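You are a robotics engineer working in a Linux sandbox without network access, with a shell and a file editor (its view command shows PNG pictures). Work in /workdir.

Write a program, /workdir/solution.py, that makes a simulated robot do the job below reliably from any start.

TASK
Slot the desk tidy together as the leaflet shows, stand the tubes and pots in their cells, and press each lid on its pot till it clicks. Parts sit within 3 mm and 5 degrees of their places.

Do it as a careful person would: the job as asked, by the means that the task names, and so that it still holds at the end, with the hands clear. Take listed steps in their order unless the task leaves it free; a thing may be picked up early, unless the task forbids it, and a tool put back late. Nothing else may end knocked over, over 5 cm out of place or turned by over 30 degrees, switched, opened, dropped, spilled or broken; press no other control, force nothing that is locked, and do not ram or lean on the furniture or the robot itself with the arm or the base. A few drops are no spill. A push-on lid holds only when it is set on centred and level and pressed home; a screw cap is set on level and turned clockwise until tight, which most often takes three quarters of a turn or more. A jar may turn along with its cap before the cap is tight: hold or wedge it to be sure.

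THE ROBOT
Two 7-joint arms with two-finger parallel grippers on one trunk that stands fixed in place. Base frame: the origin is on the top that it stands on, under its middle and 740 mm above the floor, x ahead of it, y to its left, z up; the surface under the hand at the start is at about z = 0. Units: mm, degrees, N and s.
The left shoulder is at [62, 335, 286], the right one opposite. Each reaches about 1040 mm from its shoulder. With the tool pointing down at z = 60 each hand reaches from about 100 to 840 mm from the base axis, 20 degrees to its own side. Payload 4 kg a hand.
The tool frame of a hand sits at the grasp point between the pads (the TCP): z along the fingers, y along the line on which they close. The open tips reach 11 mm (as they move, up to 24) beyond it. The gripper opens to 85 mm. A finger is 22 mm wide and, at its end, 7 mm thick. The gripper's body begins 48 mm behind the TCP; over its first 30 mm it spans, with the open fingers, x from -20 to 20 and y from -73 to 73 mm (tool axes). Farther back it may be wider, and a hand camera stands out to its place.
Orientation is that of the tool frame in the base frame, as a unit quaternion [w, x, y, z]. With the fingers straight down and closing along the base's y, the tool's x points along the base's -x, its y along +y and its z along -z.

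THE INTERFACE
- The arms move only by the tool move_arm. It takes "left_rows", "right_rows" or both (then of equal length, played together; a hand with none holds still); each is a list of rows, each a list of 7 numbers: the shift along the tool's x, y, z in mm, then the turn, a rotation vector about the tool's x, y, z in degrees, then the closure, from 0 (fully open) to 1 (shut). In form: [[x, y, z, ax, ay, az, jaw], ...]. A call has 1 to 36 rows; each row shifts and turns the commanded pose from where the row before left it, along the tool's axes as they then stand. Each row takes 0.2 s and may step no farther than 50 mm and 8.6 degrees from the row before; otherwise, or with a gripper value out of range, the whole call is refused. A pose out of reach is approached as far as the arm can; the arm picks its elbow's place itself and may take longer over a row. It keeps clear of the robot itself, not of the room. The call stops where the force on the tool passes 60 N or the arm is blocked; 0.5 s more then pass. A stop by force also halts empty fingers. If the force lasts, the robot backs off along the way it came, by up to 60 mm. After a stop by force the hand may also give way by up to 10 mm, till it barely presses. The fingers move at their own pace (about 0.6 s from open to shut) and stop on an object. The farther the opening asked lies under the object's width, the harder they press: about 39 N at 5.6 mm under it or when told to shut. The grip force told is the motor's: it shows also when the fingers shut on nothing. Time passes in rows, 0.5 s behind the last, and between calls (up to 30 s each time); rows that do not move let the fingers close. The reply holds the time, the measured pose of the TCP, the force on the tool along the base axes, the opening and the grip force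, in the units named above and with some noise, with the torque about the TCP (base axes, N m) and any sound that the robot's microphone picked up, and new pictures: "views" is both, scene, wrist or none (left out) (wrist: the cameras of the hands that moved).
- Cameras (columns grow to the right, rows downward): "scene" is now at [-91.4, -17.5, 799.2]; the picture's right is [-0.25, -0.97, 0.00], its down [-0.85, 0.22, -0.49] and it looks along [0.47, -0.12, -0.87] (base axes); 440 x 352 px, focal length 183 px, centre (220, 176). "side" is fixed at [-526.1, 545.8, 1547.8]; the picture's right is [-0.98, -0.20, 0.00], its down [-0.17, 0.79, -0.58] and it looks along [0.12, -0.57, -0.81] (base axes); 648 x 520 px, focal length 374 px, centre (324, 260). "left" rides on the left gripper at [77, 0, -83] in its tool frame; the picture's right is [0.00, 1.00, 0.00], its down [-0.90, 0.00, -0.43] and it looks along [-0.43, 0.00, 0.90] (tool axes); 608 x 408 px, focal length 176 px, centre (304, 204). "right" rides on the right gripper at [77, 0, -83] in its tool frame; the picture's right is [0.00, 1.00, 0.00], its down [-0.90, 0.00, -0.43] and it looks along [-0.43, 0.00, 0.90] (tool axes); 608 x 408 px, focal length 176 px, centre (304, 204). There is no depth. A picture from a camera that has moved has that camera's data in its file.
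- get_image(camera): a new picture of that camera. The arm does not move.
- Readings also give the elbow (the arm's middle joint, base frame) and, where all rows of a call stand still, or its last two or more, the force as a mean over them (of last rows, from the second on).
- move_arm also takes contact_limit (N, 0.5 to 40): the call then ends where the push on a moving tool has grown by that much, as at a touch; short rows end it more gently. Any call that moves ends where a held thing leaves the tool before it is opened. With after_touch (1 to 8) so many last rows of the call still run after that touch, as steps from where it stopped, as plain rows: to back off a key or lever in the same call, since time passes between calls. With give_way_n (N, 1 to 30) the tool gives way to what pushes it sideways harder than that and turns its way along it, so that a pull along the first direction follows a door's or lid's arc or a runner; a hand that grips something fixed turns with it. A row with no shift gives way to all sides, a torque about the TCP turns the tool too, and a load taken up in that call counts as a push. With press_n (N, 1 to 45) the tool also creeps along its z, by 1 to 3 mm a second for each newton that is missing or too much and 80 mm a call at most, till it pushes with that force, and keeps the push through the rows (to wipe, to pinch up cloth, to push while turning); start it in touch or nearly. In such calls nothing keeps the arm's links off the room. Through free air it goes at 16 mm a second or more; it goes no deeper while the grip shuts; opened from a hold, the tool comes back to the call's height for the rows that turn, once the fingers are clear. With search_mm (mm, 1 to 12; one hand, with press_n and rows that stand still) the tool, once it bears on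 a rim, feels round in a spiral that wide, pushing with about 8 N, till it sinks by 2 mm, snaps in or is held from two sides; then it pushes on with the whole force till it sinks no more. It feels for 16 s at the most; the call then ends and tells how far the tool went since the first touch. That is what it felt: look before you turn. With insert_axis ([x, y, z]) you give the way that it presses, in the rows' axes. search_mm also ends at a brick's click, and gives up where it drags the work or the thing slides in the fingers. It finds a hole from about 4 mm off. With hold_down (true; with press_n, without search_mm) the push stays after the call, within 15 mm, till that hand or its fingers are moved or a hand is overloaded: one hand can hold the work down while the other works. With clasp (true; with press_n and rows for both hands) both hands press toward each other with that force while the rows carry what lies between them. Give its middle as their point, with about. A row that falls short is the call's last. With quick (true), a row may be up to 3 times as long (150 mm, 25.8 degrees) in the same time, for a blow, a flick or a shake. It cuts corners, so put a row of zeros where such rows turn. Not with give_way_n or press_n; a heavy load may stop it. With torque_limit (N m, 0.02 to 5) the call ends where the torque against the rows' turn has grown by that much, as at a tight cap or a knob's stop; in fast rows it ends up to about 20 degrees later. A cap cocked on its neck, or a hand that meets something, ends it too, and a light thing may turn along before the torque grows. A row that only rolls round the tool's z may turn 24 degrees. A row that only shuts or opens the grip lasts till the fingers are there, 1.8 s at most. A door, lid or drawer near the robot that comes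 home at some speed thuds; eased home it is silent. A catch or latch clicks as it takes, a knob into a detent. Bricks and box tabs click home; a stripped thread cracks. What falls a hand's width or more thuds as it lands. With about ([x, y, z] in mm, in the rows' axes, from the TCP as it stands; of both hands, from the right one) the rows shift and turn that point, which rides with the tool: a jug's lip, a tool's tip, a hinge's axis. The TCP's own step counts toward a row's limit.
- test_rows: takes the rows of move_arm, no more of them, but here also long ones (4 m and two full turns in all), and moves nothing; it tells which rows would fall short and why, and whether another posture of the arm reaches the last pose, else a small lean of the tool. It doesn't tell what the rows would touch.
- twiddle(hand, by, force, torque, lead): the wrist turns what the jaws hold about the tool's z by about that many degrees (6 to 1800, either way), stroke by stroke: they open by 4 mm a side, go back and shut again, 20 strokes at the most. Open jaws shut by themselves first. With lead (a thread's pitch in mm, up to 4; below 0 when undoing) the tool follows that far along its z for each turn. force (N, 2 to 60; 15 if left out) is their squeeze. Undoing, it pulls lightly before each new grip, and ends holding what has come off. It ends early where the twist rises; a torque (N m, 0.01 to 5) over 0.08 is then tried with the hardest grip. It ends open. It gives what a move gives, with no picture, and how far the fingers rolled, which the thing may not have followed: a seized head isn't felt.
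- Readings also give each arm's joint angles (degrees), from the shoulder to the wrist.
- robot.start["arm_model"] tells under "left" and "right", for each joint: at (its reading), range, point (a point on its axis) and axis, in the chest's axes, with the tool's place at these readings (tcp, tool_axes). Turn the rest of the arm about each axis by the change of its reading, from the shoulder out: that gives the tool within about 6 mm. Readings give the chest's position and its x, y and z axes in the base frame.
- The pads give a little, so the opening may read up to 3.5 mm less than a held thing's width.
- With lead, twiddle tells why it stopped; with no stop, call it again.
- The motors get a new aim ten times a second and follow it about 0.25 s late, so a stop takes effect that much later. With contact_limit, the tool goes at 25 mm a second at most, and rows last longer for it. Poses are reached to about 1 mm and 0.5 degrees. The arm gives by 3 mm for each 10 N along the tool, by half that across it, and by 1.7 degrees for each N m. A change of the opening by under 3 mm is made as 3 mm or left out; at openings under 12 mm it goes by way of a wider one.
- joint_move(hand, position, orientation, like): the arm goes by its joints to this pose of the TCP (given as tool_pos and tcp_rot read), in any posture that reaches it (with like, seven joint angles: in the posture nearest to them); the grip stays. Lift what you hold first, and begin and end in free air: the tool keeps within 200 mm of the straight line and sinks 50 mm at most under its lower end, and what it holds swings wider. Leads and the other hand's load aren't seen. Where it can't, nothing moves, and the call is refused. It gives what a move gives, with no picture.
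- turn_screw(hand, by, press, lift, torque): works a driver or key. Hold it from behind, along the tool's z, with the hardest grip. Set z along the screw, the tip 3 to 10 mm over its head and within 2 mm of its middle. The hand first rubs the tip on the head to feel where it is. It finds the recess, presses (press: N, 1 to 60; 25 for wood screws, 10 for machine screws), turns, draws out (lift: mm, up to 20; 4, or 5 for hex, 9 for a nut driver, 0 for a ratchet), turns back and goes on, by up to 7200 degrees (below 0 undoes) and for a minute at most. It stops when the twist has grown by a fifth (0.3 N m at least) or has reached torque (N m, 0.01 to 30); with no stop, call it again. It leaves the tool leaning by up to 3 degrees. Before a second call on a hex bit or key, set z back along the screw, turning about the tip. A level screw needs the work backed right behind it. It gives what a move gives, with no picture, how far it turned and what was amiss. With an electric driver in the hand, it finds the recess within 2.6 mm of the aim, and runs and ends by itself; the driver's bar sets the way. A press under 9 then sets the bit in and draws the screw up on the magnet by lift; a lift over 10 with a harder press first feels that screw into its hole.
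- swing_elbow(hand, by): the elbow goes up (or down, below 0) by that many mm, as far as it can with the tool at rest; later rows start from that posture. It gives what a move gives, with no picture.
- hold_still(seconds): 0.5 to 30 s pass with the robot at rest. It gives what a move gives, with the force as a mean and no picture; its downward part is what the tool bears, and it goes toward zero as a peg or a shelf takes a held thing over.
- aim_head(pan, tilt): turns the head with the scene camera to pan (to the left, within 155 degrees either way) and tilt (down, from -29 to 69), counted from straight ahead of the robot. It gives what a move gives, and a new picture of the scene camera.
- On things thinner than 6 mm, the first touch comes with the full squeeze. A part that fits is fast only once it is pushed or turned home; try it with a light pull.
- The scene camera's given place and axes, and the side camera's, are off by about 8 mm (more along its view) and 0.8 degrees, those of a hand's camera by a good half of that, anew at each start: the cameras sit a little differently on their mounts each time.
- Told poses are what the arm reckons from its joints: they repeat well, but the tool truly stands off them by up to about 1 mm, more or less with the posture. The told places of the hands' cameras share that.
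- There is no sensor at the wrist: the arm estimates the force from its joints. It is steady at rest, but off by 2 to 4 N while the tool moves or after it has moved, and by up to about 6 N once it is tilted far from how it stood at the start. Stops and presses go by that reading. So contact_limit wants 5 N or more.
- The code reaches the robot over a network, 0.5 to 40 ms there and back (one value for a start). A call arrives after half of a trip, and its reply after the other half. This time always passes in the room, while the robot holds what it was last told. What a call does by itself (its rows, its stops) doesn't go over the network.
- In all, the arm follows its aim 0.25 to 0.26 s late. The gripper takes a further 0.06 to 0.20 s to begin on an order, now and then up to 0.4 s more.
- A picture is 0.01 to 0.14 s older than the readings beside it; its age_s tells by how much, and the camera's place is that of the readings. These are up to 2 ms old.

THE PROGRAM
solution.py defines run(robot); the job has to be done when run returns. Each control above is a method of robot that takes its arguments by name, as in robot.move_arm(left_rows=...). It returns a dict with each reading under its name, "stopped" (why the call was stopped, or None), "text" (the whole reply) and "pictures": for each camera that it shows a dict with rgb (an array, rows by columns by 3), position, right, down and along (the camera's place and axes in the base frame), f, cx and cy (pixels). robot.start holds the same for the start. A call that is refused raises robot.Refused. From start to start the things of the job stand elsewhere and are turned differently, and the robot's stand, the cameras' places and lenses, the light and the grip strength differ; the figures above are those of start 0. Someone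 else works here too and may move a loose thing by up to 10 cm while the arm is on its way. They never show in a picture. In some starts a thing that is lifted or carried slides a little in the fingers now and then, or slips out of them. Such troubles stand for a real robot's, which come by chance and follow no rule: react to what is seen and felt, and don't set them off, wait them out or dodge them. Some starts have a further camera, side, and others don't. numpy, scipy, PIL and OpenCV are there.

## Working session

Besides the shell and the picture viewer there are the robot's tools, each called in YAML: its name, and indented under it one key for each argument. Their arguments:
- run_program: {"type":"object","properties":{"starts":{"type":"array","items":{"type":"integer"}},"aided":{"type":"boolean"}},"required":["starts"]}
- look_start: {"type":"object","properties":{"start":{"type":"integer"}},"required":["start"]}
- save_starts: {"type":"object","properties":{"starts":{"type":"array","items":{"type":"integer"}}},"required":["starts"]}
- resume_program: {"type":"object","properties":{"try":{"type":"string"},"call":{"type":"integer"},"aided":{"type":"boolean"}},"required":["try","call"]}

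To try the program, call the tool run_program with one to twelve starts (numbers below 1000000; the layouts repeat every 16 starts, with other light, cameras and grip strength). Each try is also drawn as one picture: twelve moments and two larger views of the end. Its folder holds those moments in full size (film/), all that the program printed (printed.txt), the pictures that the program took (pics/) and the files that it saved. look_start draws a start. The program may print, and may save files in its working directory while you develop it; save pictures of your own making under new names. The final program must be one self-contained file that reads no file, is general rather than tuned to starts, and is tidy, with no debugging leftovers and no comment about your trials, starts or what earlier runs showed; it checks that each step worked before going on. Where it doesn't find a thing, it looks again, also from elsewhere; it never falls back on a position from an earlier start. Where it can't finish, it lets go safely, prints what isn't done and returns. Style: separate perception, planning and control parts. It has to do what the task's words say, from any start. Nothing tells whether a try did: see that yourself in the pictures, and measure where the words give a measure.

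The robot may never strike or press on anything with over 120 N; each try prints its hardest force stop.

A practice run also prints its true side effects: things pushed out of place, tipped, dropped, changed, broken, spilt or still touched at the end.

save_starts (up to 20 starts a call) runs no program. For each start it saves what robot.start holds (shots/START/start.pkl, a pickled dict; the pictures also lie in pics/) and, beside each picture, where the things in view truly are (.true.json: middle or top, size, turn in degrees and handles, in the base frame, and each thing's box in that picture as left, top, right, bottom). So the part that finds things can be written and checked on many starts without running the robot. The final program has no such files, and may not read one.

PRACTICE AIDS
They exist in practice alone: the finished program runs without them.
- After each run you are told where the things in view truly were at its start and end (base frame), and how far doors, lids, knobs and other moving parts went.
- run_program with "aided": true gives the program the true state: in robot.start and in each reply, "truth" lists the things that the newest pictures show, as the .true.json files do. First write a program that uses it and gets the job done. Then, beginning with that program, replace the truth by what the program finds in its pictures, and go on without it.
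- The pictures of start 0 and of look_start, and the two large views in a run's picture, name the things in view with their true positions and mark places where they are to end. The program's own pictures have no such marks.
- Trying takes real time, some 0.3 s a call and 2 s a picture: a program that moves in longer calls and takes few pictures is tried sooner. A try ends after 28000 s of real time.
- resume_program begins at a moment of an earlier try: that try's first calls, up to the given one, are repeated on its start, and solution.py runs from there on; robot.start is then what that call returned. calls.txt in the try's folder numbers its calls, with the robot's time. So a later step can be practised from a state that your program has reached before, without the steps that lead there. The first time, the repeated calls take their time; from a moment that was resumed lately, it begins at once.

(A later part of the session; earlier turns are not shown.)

```bash
cd /workdir; dev/pr.sh 012_start20 | tail -n +44 | sed -E 's/^ base.*inhand/  ih/; s/F \[[^]]*\] //; s/^ ([0-9.]+) grip \[[^]]*\]/ grip/' | cut -c1-110 | grep -v USE| awk '/^ (in|grip|result|USE)|^  ih|^ [0-9]/{printf "%s;",$0;next}{printf "\n%s:",$0}' | cut -c1-420; echo; python3 -c "
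import pickle
st=pickle.load(open('shots/0/start.pkl','rb'))
for s in('left','right'): print(st['arm_model'][s]['range'])"; sed -n '1,3p;60,62p' runs/012_start20/calls.txt | cut -c1-300
```

```text
  ih (([-0.6 , 1.46, 34.72]), -0.3, 0); 270.8 in -3 [-3.68 -3.16 14.97] [186.4 45.3 81.4] op 4.1 26.7 TOUCH ; result [-2.27 1.59 50.] 0 [19.0, 92.0];
tall slotted panel left 38 [0. 0. 72.28] 0.0 0.0: grip op 4.1 26.1 ;  ih (([0.31, -0.59, 30.7]), -89.6, 0);  ih (([0.47, -0.32, 30.7]), -90.0, 0); 305.7 in 0,0 [0.39 0.48 36.1] [112.4 -16.8 122.7] op 4.1 26.1 TOUCH ;  ih (([1.02, -1.87, 31.71]), -90.5, 3); 312.5 in 1.5,0 [1.42 -1.12 17.4] [113.9 -15.5 104.] op 4.1 26.0 TOUCH ;  ih (([0.4 , 1.97, 27.6]), -90.4, 6); 321.2 in -1.5,0 [-1.1 0.08 20.2] [112.4 -18.2 106.8] 
medium slotted panel left 14 [0. 0. 52.28] 0.0 0.0: grip op 4.1 25.9 ;  ih (([0.27, 0.69, 23.5]), -90.4, 0);  ih (([0.11, 0.31, 23.2]), -89.9, 0); 374.9 in 0,0 [0.67 0.23 4.] [167.1 -31.5 71.1] op 4.1 26.0 TOUCH ;  ih (([0.27, -0.26, 23.3]), -90.3, 2); 384.7 in 1.5,0 [0.74 -0.5 4.] [166.9 -30.2 71.1] op 4.1 25.8 TOUCH ;  ih (([0.27, -0.15, 23.9]), -90.4, 1); 393.9 in -1.5,0 [-1.37 -0.3 3.6] [166.1 -30.8 70.7] op 4.1 
low slotted panel left 10 [0. 0. 38.28] 0.0 0.0: grip op 4.1 26.0 ;  ih (([0.44, -0.23, 16.6]), -89.9, 0);  ih (([0.79, 0.71, 17.1]), -89.9, 0); 435.3 in 0,0 [-0.06 0.57 3.7] [219.1 -45.6 55.9] op 4.1 25.9 TOUCH ;  ih (([1.06, 0.52, 16.8]), -90.0, 0); 443.3 in 1.5,0 [1.51 0.21 3.6] [220.4 -44.5 55.8] op 4.1 25.8 TOUCH ;  ih (([0.84, -0.22, 17.]), -90.0, 0); 451.8 in -1.5,0 [-2.26 -0.57 9.9] [220.2 -47.7 62.1] op 4.1 
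purple tube left 12 [0. 0. 91.06] 260.0 90.0: grip op 43.2 11.1 ;  ih (([0.15, 0.33, 43.8]), '', 1);  ih (([-0.58, -0.3 , 44.1]), '', 1); 494.8 in 0,0 [-0.27 0.77 3.3] [155.1 32.3 109.1] op 42.9 10.2 TOUCH ;  ih (([0.02, -0.83, 45.4]), '', 0); 502.4 in 1.5,0 [2.1 0.04 1.7] [156.2 33.6 107.5] op 42.9 10.3 TOUCH ; result [2.76 -0.75 48.] 0 [19.0, 107.0];
teal tube right 10 [0. 0. 102.09] 170.0 160.0: grip op 43.2 10.6 ;  ih (([-0.91, 0.02, 50.6]), '', 0);  ih (([-0.81, 0.69, 50.]), '', 0); 535.9 in 0,0 [-0.1 -0.19 -0.4] [141.2 -22.9 116.6] op 42.9 10.5 TOUCH ; result [0.8 -1.76 50.] 0 [15.0, 115.0];
blue tube right 6 [0. 0. 114.09] 180.0 180.0: grip op 43.2 13.3 ;  ih (([0.64, 0.43, 55.5]), '', 1);  ih (([0.92, -0.01, 55.4]), '', 1); 567.5 in 0,0 [0.88 -1.17 -0.] [125.3 -75.5 129.1] op 42.9 9.1 TOUCH ; result [0.21 -0.31 56.] 0 [15.0, 127.0];
yellow pot right 15 [0. 0. 72.59] 110.0 90.0: grip op 43.2 10.9 ;  ih (([0.76, -0.32, 31.1]), '', 1);  ih (([0.35, -0.16, 31.5]), '', 0); 597.4 in 0,0 [-0.52 -0.53 3.2] [208.6 15.9 90.9] op 43.2 10.4 TOUCH ;  ih (([0.39, 0.1 , 32.7]), '', 0); 607.1 in 1.5,0 [0.52 -0.13 1.7] [208.8 17.1 89.4] op 43.2 10.7 TOUCH ; result [1.99 -0.1 35.] 0 [19.0, 81.0];
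orange pot left 25 [0. 0. 72.59] 90.0 310.0: grip op 40.5 0.1 ;  ih (([-97.89, -153.54, -111.64]), '', 0);  ih (([-97.33, -152.64, -40.45]), '', 0); 641.3 in 0,0 [0.25 -0.04 -4.] [193. -38.7 163.9] op 40.5 0.0 ; result [-180.72 -23.82 16.] 0 [0.0, 62.0];
red pot left 29 [0. 0. 73.56] 30.0 40.0: grip op 43.2 10.0 ;  ih (([0.31, -0.66, 31.4]), '', 1);  ih (([1.11, -0.5 , 30.9]), '', 1); 670.3 in 0,0 [-0.25 0.53 1.7] [177.1 -92.5 90.4] op 43.2 10.7 TOUCH ; result [-0.57 0.34 31.] 0 [15.0, 77.0];
orange pot lid left 10 [0. 0. 38.23] 130.0 30.0: grip op 14.9 30.2 ;  ih (([0.11, 0.48, 13.6]), '', 1);  ih (([0.53, 1.01, 13.]), '', 1); 694.5 in 0,0 [-0.05 0.17 -4.3] [193.6 -37.4 102.5] op 14.9 29.5 ; 697.0 press [-4.49 -2.47 -15.49] [195.9 -41.9 91.3] op 14.9 29.8 ; result [-3.54 -3.18 -41.] 0 [15.0, 41.0];
red pot lid right 17 [0. 0. 38.23] 220.0 130.0: grip op 14.3 29.8 ;  ih (([0.63, -0.37, 12.9]), '', 1);  ih (([0.02, -0.07, 12.6]), '', 1); 731.3 in 0,0 [0.42 0.26 3.2] [177.7 -90.5 110.9] op 14.3 30.0 TOUCH ; 733.8 press [0.83 0.44 1.6] [177.8 -90.1 109.3] op 14.9 30.0 ['heard: snap']; result [1.36 0.89 15.] 0 [71.0, 97.0];
748.9:

[[-175.0, 175.0], [-126.0, 126.0], [-175.0, 175.0], [2.0, 145.0], [-175.0, 175.0], [-117.0, 117.0], [-175.0, 175.0]]
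[[-175.0, 175.0], [-126.0, 126.0], [-175.0, 175.0], [2.0, 145.0], [-175.0, 175.0], [-117.0, 117.0], [-175.0, 175.0]]
1 5.7 s joint_move
2 14.1 s joint_move
3 14.8 s move_arm
60 108.4 s move_arm
61 109.6 s move_arm
62 110.4 s move_arm
```

View /workdir/runs/012_start16/film.png

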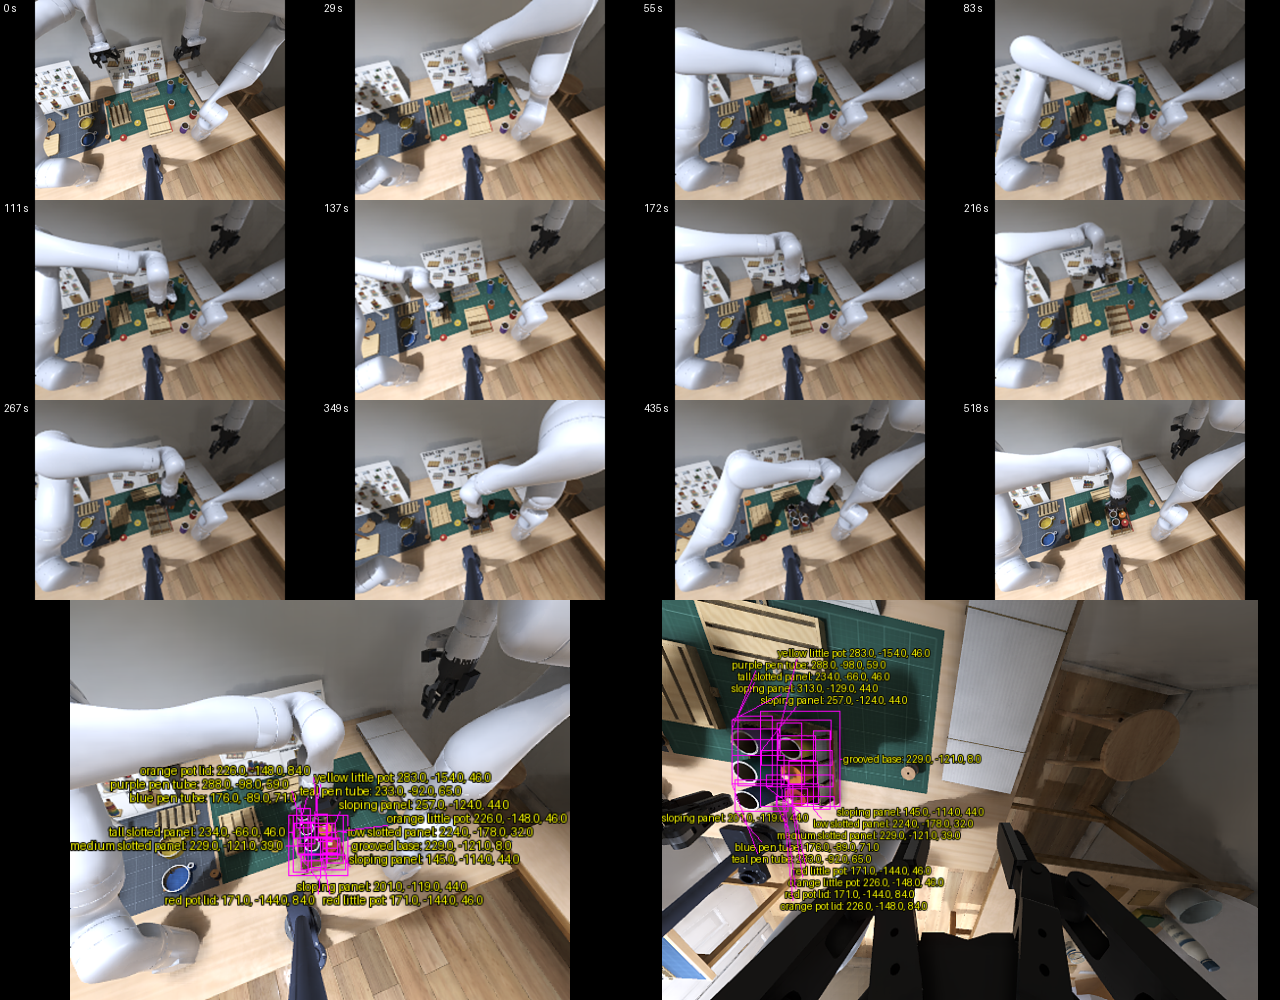

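```bash
cd /workdir; cat > dev/t.py <<'EOF'
from dv import *
V=views((12,20))
for i,v in enumerate(V[16:45],16): print(i,v.time,v.tag[:5],v.tool.pos.round(),v.opening,end=' | ')
ims=[pic(V[i],2.2,crop=(254,90,354,408),gain=1.5,text=i) for i in (18,19,20,33,34,35,37)]
save('pics/m.png',ims,7)
EOF
python3 dev/t.py
```

```text
16 78.4 run<< [354. 264. 167.] 14.0 | 17 84.7 run<< [354. 263.  66.] 14.0 | 18 86.8 run<< [354. 263.  66.] 4.1 | 19 94.8 track [ 149. -113.  202.] 4.1 | 20 96.7 track [ 148. -112.   84.] 4.1 | 21 110.4 run<< [ 147. -113.  187.] 10.8 | 22 116.5 run<< [354. 230. 167.] 14.0 | 23 120.6 run<< [355. 229.  67.] 14.0 | 24 122.9 run<< [355. 229.  67.] 4.1 | 25 126.0 track [354. 228. 202.] 0.0 | 26 131.7 track [174. -39.  93.] 0.0 | 27 142.7 track [171. -41.  74.] 0.0 | 28 155.6 run<< [169. -41. 113.] 10.8 | 29 157.1 run<< [169. -41. 113.] 14.0 | 30 164.7 run<< [354. 195.  66.] 14.0 | 31 167.0 run<< [354. 195.  66.] 4.1 | 32 175.0 track [178.  -6. 202.] 4.1 | 33 176.9 track [176.  -4.  84.] 4.1 | 34 188.1 track [177.  -3.  84.] 4.1 | 35 195.7 track [176.  -5.  84.] 4.1 | 36 203.7 track [177.  -1.  84.] 4.1 | 37 211.2 track [172.  -8.  84.] 4.1 | 38 220.4 run<< [172.  -7. 186.] 10.8 | 39 226.5 run<< [355. 161. 166.] 14.0 | 40 229.9 run<< [355. 162.  67.] 14.0 | 41 232.0 run<< [355. 161.  67.] 4.1 | 42 240.0 track [188.  48. 202.] 4.1 | 43 241.9 track [187.  50.  86.] 4.1 | 44 247.0 track [188.  50.  84.] 4.1 | 
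```

View /workdir/pics/m.png

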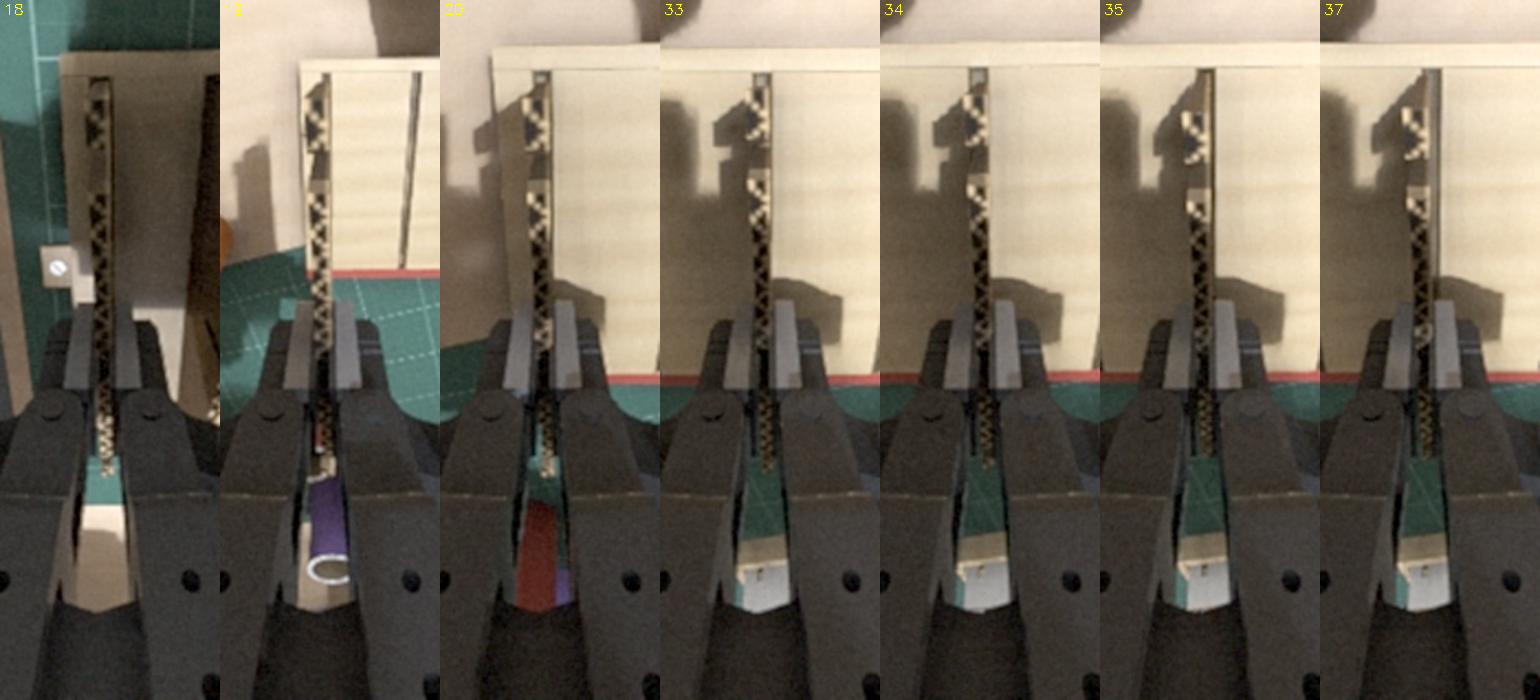

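```bash
cd /workdir; cat > dev/t.py <<'EOF'
from dv import *
V=views((12,16))
print(len(V))
ims=[pic(V[i],1.3,crop=(160,70,448,330),gain=1.3,text=i) for i in (55,58,60,61,70,73,74,75,88,89,90,92)]
save('pics/m.png',ims,4)
EOF
python3 dev/t.py
```

```text
109
```

View /workdir/pics/m.png

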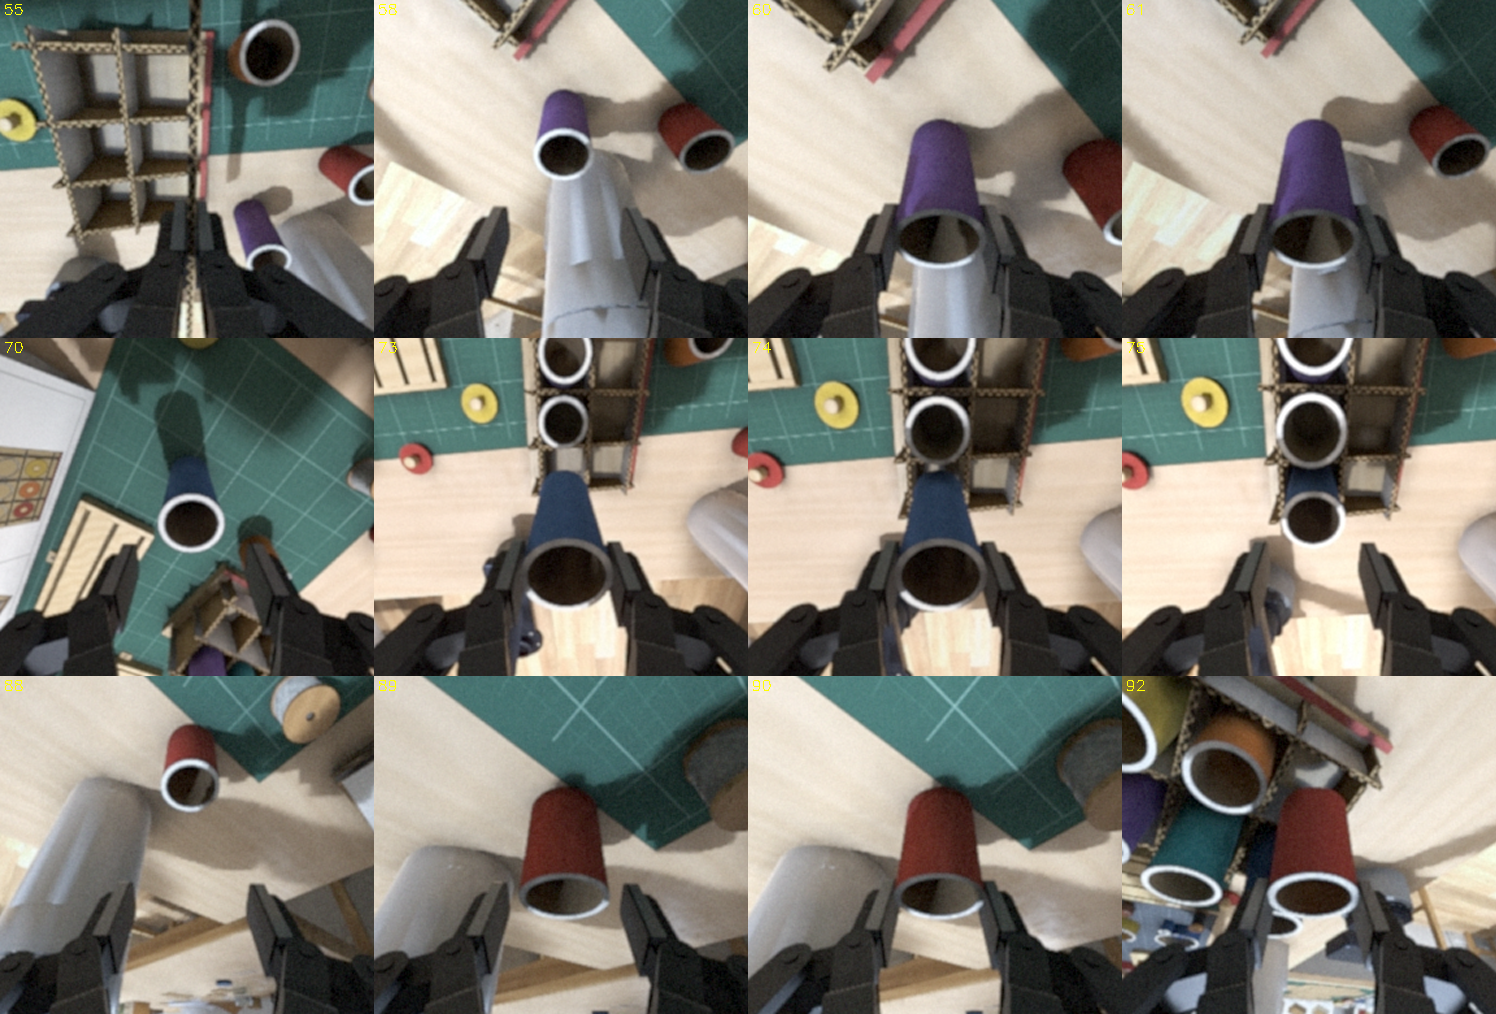

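```bash
cd /workdir; cat > dev/src/28_held.py <<'EOF'
def flute_pattern(view, panel, held, along):
    """The zigzag on a held panel's top edge at these places along it, free of light and shade."""
    points = np.stack(np.broadcast_arrays(np.array([-1.3, 0.0, 1.3]), along[:, None], panel.top(along)[:, None]), -1)
    pixels = view.project(held.apply(points), view.mount)
    left, middle, right = view.pick(np.log(view.rgb.mean(2) + 15.0), pixels, cv2.INTER_CUBIC).T
    pattern = np.array([left - right, 0.5 * (left + middle + right) / 3])
    pattern -= gaussian_filter1d(pattern, 12.0)
    return pattern / np.sqrt(gaussian_filter1d((pattern ** 2).sum(0), 16.0) + 0.03 ** 2)


def panel_slip(panel, held, before, now):
    """The panel's pose in the tool's frame, from how its top edge has moved since the view `before`."""
    along = np.arange(-panel.half_length - 25.0, panel.half_length + 25.0, 0.25)
    old, new = (flute_pattern(view, panel, held, along) for view in (before, now))
    chosen = np.flatnonzero(np.abs(along) < panel.half_length + 1.0)[::3]
    eye, pivot = held.local(now.mount.pos) @ [0, 1, 1j], held.local(np.zeros(3)) @ [0, 1, 1j] - 14j
    edge = along[chosen] + 1j * panel.top(along[chosen])

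    def likeness(slips):
        moved = (edge - pivot) * np.exp(1j * np.radians(slips[:, 2:])) + pivot + slips[:, :1] + 1j * slips[:, 1:2]
        ray = moved - eye
        seen_at = eye.real + ray.real * (panel.top(eye.real) - eye.imag) / (ray.imag - panel.slope * ray.real)
        return sum(np.interp(seen_at, along, b) @ a[chosen] for a, b in zip(old, new)) / len(chosen)

    slips = np.array(list(itertools.product(np.arange(-12, 12.1, 0.75), np.arange(-15, 6.1, 1.0), np.arange(-12, 12.1, 1.0))))
    fine = np.array(list(itertools.product(np.linspace(-1, 1, 9), repeat=3)))
    for _ in range(2):
        scores = likeness(slips) - 0.012 * np.linalg.norm(slips, axis=1)
        slip = slips[scores.argmax()]
        slips = slip + fine
    middle = np.array([0.0, pivot.real, pivot.imag])
    moved = Pose(middle + [0.0, slip[0], slip[1]], turn([slip[2], 0.0, 0.0])) @ level(*-middle)
    return held @ moved, slip, likeness(slip[None])[0], likeness(np.zeros((1, 3)))[0]


EOF
sed -i 's/^from scipy.optimize/from scipy.ndimage import gaussian_filter1d\nfrom scipy.optimize/' dev/src/00_head.py
cat > dev/t.py <<'EOF'
from dv import *
import time
for st in (20,16,21,28):
    V=views((12,st)); k=-1; ref=None
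    for i,v in enumerate(V):
        if 3<v.opening<5 and v.tag.startswith('run'):
            k+=1; p=(SLOPING+SLOTTED)[k]; ref=v
            nm='sloping panel' if k<4 else p.name
            t=min((t for t in v.truth if t['name']==nm),key=lambda t:np.linalg.norm(t['centre'][:2]-v.tool.pos[:2]))
            P=level(*t['centre'][:2],6,-90 if k<4 else 0); held=v.tool.inverse()@P
            held=Pose([held.pos[0],0,held.pos[2]],np.round(held.rot))
            print('\n',st,k,end=': ')
        elif 3<v.opening<5:
            t0=time.time(); h,slip,a,b=panel_slip(p,held,ref,v)
            t=min((t for t in v.truth if t['name']==nm),key=lambda t:np.linalg.norm(t['centre'][:2]-v.tool.pos[:2]))
            P=v.tool@h; c=P.local(t['centre'])-[0,0,36.5 if k<4 else p.height/2]
            print(f"[{slip[0]:.1f} {slip[1]:.1f} {slip[2]:.1f}] {a:.2f}/{b:.2f} e{c[1]:.1f},{c[2]:.1f},{np.degrees(np.arccos(P.rot[2,2]))-t['tilt']:.1f}",end=' | ')
print(time.time()-t0)
EOF
python3 dev/t.py | cut -c1-300
```

```text
 20 0: [0.0 0.0 0.0] 0.77/0.77 e0.6,0.7,0.2 | [0.0 0.0 0.0] 0.81/0.81 e0.6,0.1,-0.4 | 
 20 1: 
 20 2: [0.0 0.0 0.0] 0.70/0.70 e0.5,-0.4,0.4 | [0.5 -2.5 -1.8] 0.83/-0.54 e0.4,-0.9,0.2 | [0.2 -2.8 -0.2] 0.87/-0.41 e1.0,-0.7,0.1 | [0.0 -2.8 3.8] 0.87/0.17 e0.6,0.3,0.2 | [0.0 -2.8 1.8] 0.84/0.32 e1.0,0.3,-0.3 | [0.0 -2.8 2.8] 0.84/0.23 e0.3,-0.3,0.4 | 
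 20 3: [-0.5 -3.5 -2.2] 0.70/-0.44 e2.0,1.5,0.2 | [0.2 -2.5 0.0] 0.83/-0.37 e1.6,0.8,-0.5 | [-0.5 -2.8 4.2] 0.84/-0.05 e1.7,1.3,-0.5 | [-0.5 -2.8 4.2] 0.85/-0.05 e1.4,0.6,0.3 | [-0.5 -2.8 4.2] 0.84/-0.03 e1.9,0.8,-0.5 | [-0.5 -2.8 4.2] 0.83/-0.07 e1.4,0.9,0.5 | 
 20 4: [0.0 0.0 0.0] 0.82/0.82 e-0.5,-0.3,0.4 | [0.0 0.0 0.0] 0.85/0.85 e-0.3,-0.3,0.3 | 
 20 5: [0.0 0.0 0.0] 0.69/0.69 e-0.8,-33.2,0.3 | 
 20 6: [-2.5 -5.0 -0.2] 0.56/0.30 e5.6,-41.1,0.4 | Traceback (most recent call last):
  File "/workdir/dev/t.py", line 7, in <module>
    k+=1; p=(SLOPING+SLOTTED)[k]; ref=v
            ~~~~~~~~~~~~~~~~~^^^
IndexError: list index out of range
```

```bash
cd /workdir; sed -i 's/if 3<v.opening<5 and v.tag.startswith(.run.):/if 3<v.opening<5 and v.tag.startswith("run") and V[i-1].opening>8:/' dev/t.py; python3 dev/t.py | cut -c1-200 | tail -n +6; cat > dev/t2.py <<'EOF'
from dv import *
V=views((12,20))
for i in (40,41,42,43,44):
    v=V[i]; t=min((t for t in v.truth if t['name']=='sloping panel'),key=lambda t:np.linalg.norm(t['centre'][:2]-v.tool.pos[:2]))
    print(t,v.tool.pos,v.tool.local(t['centre']),turn_vector(v.tool.rot@pointing_down([0,0,0],v.tool.heading).rot.T))
save('pics/m.png',[pic(V[i],4,crop=(284,110,324,320),gain=1.5,text=i) for i in (41,42,43,44,45)],5)
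EOF
python3 dev/t2.py
```

```text
 20 4: [0.0 0.0 0.0] 0.82/0.82 e-0.5,-0.3,0.4 | [0.0 0.0 0.0] 0.85/0.85 e-0.3,-0.3,0.3 | [0.2 0.2 -3.2] 0.85/0.32 e-0.6,0.7,0.2 | [0.2 0.2 -3.5] 0.84/0.30 e-0.5,0.4,0.4 | [-1.0 0.5 5.8] 0.84/-0.12 e0.
 20 5: [0.0 0.0 0.0] 0.81/0.81 e0.6,-0.5,0.4 | [0.0 0.0 0.0] 0.79/0.79 e0.3,-0.8,0.1 | [0.2 0.0 -1.5] 0.80/0.39 e-0.2,-0.1,-0.0 | [0.2 0.2 -1.8] 0.79/0.39 e-0.1,-1.0,0.0 | [0.2 0.2 -1.5] 0.81/0.53 e-0
 20 6: [0.0 0.0 0.0] 0.81/0.81 e-0.2,-0.4,0.0 | [0.0 0.0 0.0] 0.87/0.87 e0.7,0.1,0.0 | [0.0 0.0 -0.2] 0.87/0.84 e-0.3,0.3,0.5 | [0.0 0.0 -0.2] 0.86/0.83 e0.5,-0.2,0.4 | [0.0 0.0 -0.2] 0.86/0.83 e-0.2,
 16 0: [0.2 0.0 0.0] 0.61/0.60 e-1.0,-0.3,0.2 | [0.0 0.0 0.0] 0.70/0.70 e-1.2,0.6,-0.3 | 
 16 1: [0.0 0.0 0.0] 0.73/0.73 e-0.9,0.1,0.4 | [0.0 0.0 0.0] 0.75/0.75 e-0.7,-0.2,0.1 | 
 16 2: [0.0 0.0 0.0] 0.77/0.77 e-1.2,0.1,0.3 | [0.0 0.0 0.0] 0.79/0.79 e-0.8,0.6,-0.2 | 
 16 3: [0.0 0.0 0.0] 0.73/0.73 e-0.7,-0.1,0.1 | [0.0 0.0 0.0] 0.79/0.79 e-0.3,0.5,-0.1 | 
 16 4: [0.0 0.0 0.0] 0.86/0.86 e-0.9,-0.1,0.4 | [0.0 0.0 0.0] 0.88/0.88 e-0.4,0.2,0.2 | 
 16 5: [0.0 0.0 0.0] 0.84/0.84 e-0.7,0.2,0.2 | [0.0 0.0 0.0] 0.85/0.85 e-0.7,0.4,0.2 | 
 16 6: [0.0 0.0 0.0] 0.84/0.84 e-0.4,0.4,0.2 | [0.0 0.0 0.0] 0.85/0.85 e-0.6,0.0,0.2 | 
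 21 0: [0.0 0.0 0.0] 0.74/0.74 e0.0,0.2,0.3 | [0.0 0.0 0.0] 0.78/0.78 e-0.3,0.1,-0.3 | 
 21 1: [0.0 0.0 0.0] 0.76/0.76 e0.5,0.5,0.2 | [0.0 0.0 0.0] 0.83/0.83 e-0.6,0.3,-0.4 | 
 21 2: [0.0 0.0 0.0] 0.78/0.78 e0.0,0.1,0.2 | [0.0 0.0 0.0] 0.85/0.85 e-0.5,-0.2,-0.1 | 
 21 3: [0.0 0.0 0.0] 0.78/0.78 e0.2,-0.1,0.2 | [0.0 0.0 0.0] 0.84/0.84 e0.2,-0.2,-0.1 | 
 21 4: [0.0 0.0 0.0] 0.93/0.93 e0.5,-0.1,0.2 | [0.0 0.0 0.0] 0.95/0.95 e0.3,-0.2,0.2 | 
 21 5: [0.0 0.0 0.0] 0.88/0.88 e0.7,-0.8,0.2 | [0.0 0.0 0.0] 0.94/0.94 e-0.2,-0.0,0.2 | 
 21 6: [0.0 0.0 0.0] 0.87/0.87 e0.5,-0.5,0.1 | [0.0 0.0 0.0] 0.92/0.92 e0.6,-0.1,0.1 | 
 28 0: [0.0 0.0 0.0] 0.79/0.79 e-0.1,-0.3,0.2 | [0.0 0.0 0.0] 0.85/0.85 e0.0,-0.2,-0.1 | 
 28 1: [0.2 0.2 0.0] 0.82/0.81 e-0.0,-0.3,0.3 | [0.0 0.0 0.0] 0.86/0.86 e-0.3,-0.0,-0.0 | 
 28 2: [0.0 0.0 0.0] 0.85/0.85 e-0.5,-0.1,0.1 | [0.0 0.0 0.0] 0.85/0.85 e-0.4,0.5,0.1 | 
 28 3: [0.0 0.0 0.0] 0.80/0.80 e0.1,-0.5,0.1 | [0.0 0.0 0.0] 0.83/0.83 e-0.7,-0.2,-0.1 | 
 28 4: [0.0 0.0 0.0] 0.93/0.93 e-0.2,0.5,0.1 | [0.0 0.0 0.0] 0.93/0.93 e0.1,-0.4,0.1 | 
 28 5: [0.0 0.0 0.0] 0.91/0.91 e0.2,-0.2,0.2 | [0.0 0.0 0.0] 0.91/0.91 e-0.2,-0.4,0.2 | 
 28 6: [0.0 0.0 0.0] 0.92/0.92 e-0.1,0.1,0.1 | [0.0 0.0 0.0] 0.93/0.93 e0.4,0.1,0.1 | 0.22063302993774414
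{'name': 'sloping panel', 'centre': [355.0, 161.0, 43.0], 'size': [4.0, 136.0, 73.0], 'yaw': -90.0, 'tilt': 0, 'foot_top_z': [6.0, 79.0]} [355.  161.5  67. ] [-0.05  0.52 24.  ] [ 0.04 -0.13 -0.  ]
{'name': 'sloping panel', 'centre': [355.0, 161.0, 43.0], 'size': [4.0, 136.0, 73.0], 'yaw': -90.0, 'tilt': 0, 'foot_top_z': [7.0, 80.0]} [355.3 161.2  66.6] [-0.35  0.22 23.6 ] [ 0.04 -0.13 -0.  ]
{'name': 'sloping panel', 'centre': [187.0, 48.0, 176.0], 'size': [4.0, 136.0, 73.0], 'yaw': 75.0, 'tilt': 2, 'foot_top_z': [137.0, 215.0]} [187.8  48.3 202.2] [ 0.69 -0.52 26.2 ] [ 0.05 -0.01  0.  ]
{'name': 'sloping panel', 'centre': [187.0, 50.0, 60.0], 'size': [4.0, 136.0, 73.0], 'yaw': 75.0, 'tilt': 4, 'foot_top_z': [19.0, 100.0]} [186.9  50.2  85.8] [ 1.41 -0.22 25.76] [-0.79 -3.37 -0.  ]
{'name': 'sloping panel', 'centre': [188.0, 50.0, 58.0], 'size': [4.0, 136.0, 73.0], 'yaw': 74.0, 'tilt': 1, 'foot_top_z': [21.0, 95.0]} [187.9  50.5  83.5] [ 1.44 -0.34 25.46] [-1.26 -3.56  0.01]
```

```bash
cd /workdir; ls dev dev/src runs; wc -l dev/src/*.py; cat dev/src/00_head.py dev/src/05_robot.py dev/src/10_kit.py
```

```text
dev:
build.sh
cal0.py
dv.py
e1.py
e2.py
e3.py
e4.py
e5.py
e6.py
e7.py
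e8.py
e9.py
mont.py
pr.sh
rec.py
src
t.py
t2.py
tplan.py
vt.py
xlib.py

dev/src:
00_head.py
05_robot.py
10_kit.py
20_view.py
22_search.py
25_base.py
28_held.py
35_plan.py
40_arm.py

runs:
002_start1
003_start0
004_start0
005_start0
006_start0
007_start0
008_start0
009_start0
010_start16
010_start17
010_start18
010_start19
010_start20
010_start21
010_start22
010_start23
011_start24
011_start25
011_start26
011_start27
011_start28
011_start29
011_start30
011_start31
012_start16
012_start20
012_start21
012_start28
  121 dev/src/00_head.py
   29 dev/src/05_robot.py
  113 dev/src/10_kit.py
  184 dev/src/20_view.py
   53 dev/src/22_search.py
   52 dev/src/25_base.py
   35 dev/src/28_held.py
  171 dev/src/35_plan.py
  117 dev/src/40_arm.py
  875 total
"""Assembles the desk tidy: panels into the base, tubes and pots into their cells, lids on the pots.

Units are mm, degrees and N.  A hand's heading is the compass direction in which its camera looks
when the fingers point down.  The base's own axes are u (across the grooves) and v (along them,
away from the red edge).
"""
import itertools
import math
from dataclasses import dataclass, field
from functools import lru_cache

import cv2
import numpy as np
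from scipy.ndimage import gaussian_filter1d
from scipy.optimize import least_squares
from scipy.spatial import ConvexHull
from scipy.spatial.transform import Rotation

# ======================================================================================
# Geometry
# ======================================================================================

DOWN = np.diag([-1.0, 1.0, -1.0])
UP = np.array([0.0, 0.0, 1.0])


def wrap(angle):
    return (angle + 180.0) % 360.0 - 180.0


def turn(vector):
    return Rotation.from_rotvec(vector, degrees=True).as_matrix()


def turn_vector(matrix):
    return Rotation.from_matrix(matrix).as_rotvec(degrees=True)


def about_z(angle):
    c, s = math.cos(math.radians(angle)), math.sin(math.radians(angle))
    return np.array([[c, -s, 0.0], [s, c, 0.0], [0.0, 0.0, 1.0]])


def bearing(vector):
    return math.degrees(math.atan2(vector[1], vector[0]))


def unit(vectors):
    return vectors / np.maximum(np.linalg.norm(vectors, axis=-1, keepdims=True), 1e-9)


@dataclass
class Pose:
    """A rigid frame: its origin and its axes (columns)."""
    pos: np.ndarray
    rot: np.ndarray

    def __post_init__(self):
        self.pos = np.array(self.pos, float)

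    def __matmul__(self, other):
        return Pose(self.apply(other.pos), self.rot @ other.rot)

    def apply(self, points):
        return np.asarray(points, float) @ self.rot.T + self.pos

    def local(self, points):
        return (np.asarray(points, float) - self.pos) @ self.rot

    def inverse(self):
        return Pose(-self.pos @ self.rot, self.rot.T)

    def shifted(self, by):
        return Pose(self.pos + by, self.rot)

    def at_height(self, z):
        return Pose([self.pos[0], self.pos[1], z], self.rot)

    def nudged(self, six):
        """The frame after a shift and a turn in its own axes."""
        return self @ Pose(six[:3], turn(six[3:]))

    @property
    def yaw(self):
        return bearing(self.rot[:, 0])

    @property
    def heading(self):
        return bearing(self.rot[:, 1]) - 90.0


def level(x, y, z, yaw=0.0):
    return Pose([x, y, z], about_z(yaw))


def pointing_down(pos, heading, lean=0.0):
    """A tool pose with the fingers down, leaning toward the heading by so many degrees."""
    return Pose(pos, about_z(heading) @ turn([0.0, -lean, 0.0]) @ DOWN)


class Solid:
    """The convex hull of some points."""

    def __init__(self, points):
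        planes = np.unique(ConvexHull(points).equations.round(4), axis=0)
        self.normals, self.offsets = planes[:, :3], planes[:, 3]

    def hides(self, eye, points, margin=0.0):
        """Which of the points the solid, grown by the margin, hides from the eye."""
        outside = self.normals @ eye + self.offsets - margin
        closing = (eye - points) @ self.normals.T
        crossing = outside / np.where(np.abs(closing) < 1e-9, 1e-9, closing)
        enter = np.where(closing > -1e-9, crossing, 0.0).max(-1)
        return enter < np.minimum(np.where(closing > -1e-9, 1.0, crossing).min(-1), 1.0)


def circle(radius, z, count=24):
    angle = np.arange(count) * 2 * np.pi / count
    return np.stack([radius * np.cos(angle), radius * np.sin(angle), np.full(count, float(z))], -1)


# ======================================================================================
# The hand, in the tool's frame
# ======================================================================================

FULL_OPENING = 85.0
CAMERA_MOUNT = Pose([77.0, 0.0, -82.6], np.array([[0.0, 1.0, 0.0], [-0.9026, 0.0, -0.4305],
                                                  [-0.4305, 0.0, 0.9026]]).T)
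CAMERA_AND_WRIST = np.array([[[30, -25, -125], [97, 25, -72]], [[-48, -48, -360], [48, 48, -200]]], float)


def tip_reach(opening):
    """How far the finger tips stand beyond the TCP."""
    return float(np.interp(opening, [0, 20, 45, 55, 70, 85], [24.3, 24.2, 22.0, 20.2, 16.5, 11.0]))


@lru_cache(maxsize=64)
def gripper_boxes(opening):
    """The gripper as boxes, each given by two opposite corners."""
    tip, gap = tip_reach(opening), opening / 2
    boxes = [[[-20, -42, -100], [20, 42, -48]], [[-38, -38, -200], [38, 38, -90]], [[-56, -18, -125], [-30, 18, -77]]]
    spans = [(11, gap, gap + 7.5, tip - 7, tip), (11, gap, gap + 12.5, tip - 42, tip - 7),
             (14, gap, gap + 33, tip - 54, tip - 42)]
    inner, outer = np.linspace(gap, 5, 5), np.linspace(gap + 33, 63 + 0.12 * opening, 5)
    z = np.linspace(tip - 54, -90, 5)
    spans += [(19.5, inner[i], outer[i], z[i], z[i - 1]) for i in range(1, 5)]
    boxes += [[[-x, side * y0, z0], [x, side * y1, z1]] for x, y0, y1, z0, z1 in spans for side in (-1, 1)]
    return np.array(boxes, float)


# ======================================================================================
# The kit, as the leaflet shows it
# ======================================================================================

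PITCH = 56.0
BOARD = 4.0
BASE_HALF = (100.0, 75.5)
BASE_TOP = 15.0
GROOVE_FLOOR = 6.0
GROOVE_HALF = (3.3, 68.5)
GROOVES = (-1.5 * PITCH, -0.5 * PITCH, 0.5 * PITCH, 1.5 * PITCH)
RACK_PITCH = 34.0
RACK_TOP = 14.0
CUP_RADIUS = 22.0
LID_DISC = 11.0
KNOB_RADIUS = 7.0
PLUG = 8.0


@dataclass(eq=False)
class Part:
    """A part's frame lies in the middle of its underside; `home` is that frame in the base's."""
    name: str
    home: Pose
    height: float


@dataclass(eq=False)
class Panel(Part):
    """Its x is across the board, its y along it and uphill; `height` is that of its middle."""
    half_length: float
    slope: float
    width = BOARD

    def top(self, y):
        return self.height + self.slope * y

    def corners(self):
        return np.array([[x, y, z] for x in (-BOARD / 2, BOARD / 2) for y in (-self.half_length, self.half_length)
                         for z in (0.0, self.top(y))])

    def outline(self):
        return np.array([[x, y, self.top(y)] for x in (-BOARD / 2, BOARD / 2)
                         for y in np.linspace(-self.half_length, self.half_length, round(self.half_length / 2.5))])


@dataclass(eq=False)
class Cup(Part):
    """A tube or a pot."""
    hue: float
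    width = 2 * CUP_RADIUS

    def corners(self):
        return np.r_[circle(CUP_RADIUS, 0.0, 12), circle(CUP_RADIUS, self.height, 12)]

    def outline(self):
        return circle(CUP_RADIUS, self.height, 32)


@dataclass(eq=False)
class Lid(Part):
    pot: Cup
    width = 2 * KNOB_RADIUS

    def corners(self):
        return np.r_[circle(CUP_RADIUS, PLUG, 12), circle(CUP_RADIUS, LID_DISC, 12), circle(KNOB_RADIUS, self.height, 6)]

    def outline(self):
        return np.r_[circle(CUP_RADIUS, LID_DISC), circle(KNOB_RADIUS, self.height, 8)]


SLOPING = [Panel(f"sloping panel {number}", level(u, 0.0, GROOVE_FLOOR), 56.0, 68.0, 0.25)
           for number, u in enumerate(GROOVES, 1)]
SLOTTED = [Panel(f"{name} slotted panel", level(0.0, row * PITCH, BASE_TOP, 90.0), height, 96.0, 0.0)
           for name, row, height in (("tall", 1, 62.0), ("medium", 0, 48.0), ("low", -1, 34.0))]
TUBES = [Cup(f"{name} tube", level(column * PITCH, PITCH / 2, BASE_TOP), height, hue)
         for name, column, height, hue in (("purple", 1, 88.0, 270.0), ("teal", 0, 100.0, 180.0), ("blue", -1, 112.0, 220.0))]
POTS = [Cup(f"{name} pot", level(column * PITCH, -PITCH / 2, BASE_TOP), 62.0, hue)
        for name, column, hue in (("yellow", 1, 52.0), ("orange", 0, 25.0), ("red", -1, 0.0))]
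LIDS = [Lid(f"{pot.name} lid", pot.home.shifted((pot.height - PLUG) * UP), 26.0, pot) for pot in POTS]
PARTS = SLOPING + SLOTTED + TUBES + POTS + LIDS


@dataclass(eq=False)
class Rack:
    """A tray with a row of panels along its x."""
    name: str
    half: tuple
    panels: list

    def seat(self, panel):
        return level(RACK_PITCH * (self.panels.index(panel) - (len(self.panels) - 1) / 2), 0.0, GROOVE_FLOOR)


RACKS = [Rack("rack of sloping panels", (64.0, 75.5), SLOPING), Rack("rack of slotted panels", (47.0, 103.5), SLOTTED[::-1])]


@dataclass
class Scene:
    """What is known of the table: loose parts have a pose on it, fitted ones a pose in the base's frame."""
    base: Pose = None
    racks: dict = field(default_factory=dict)
    loose: dict = field(default_factory=dict)
    fitted: dict = field(default_factory=dict)

    def poses(self, but=()):
        poses = {**self.loose, **{part: self.base @ pose for part, pose in self.fitted.items()}}
        return {part: pose for part, pose in poses.items() if part not in but}

    def solids(self, but=()):
        return [Solid(pose.apply(part.corners())) for part, pose in self.poses(but).items()]
```

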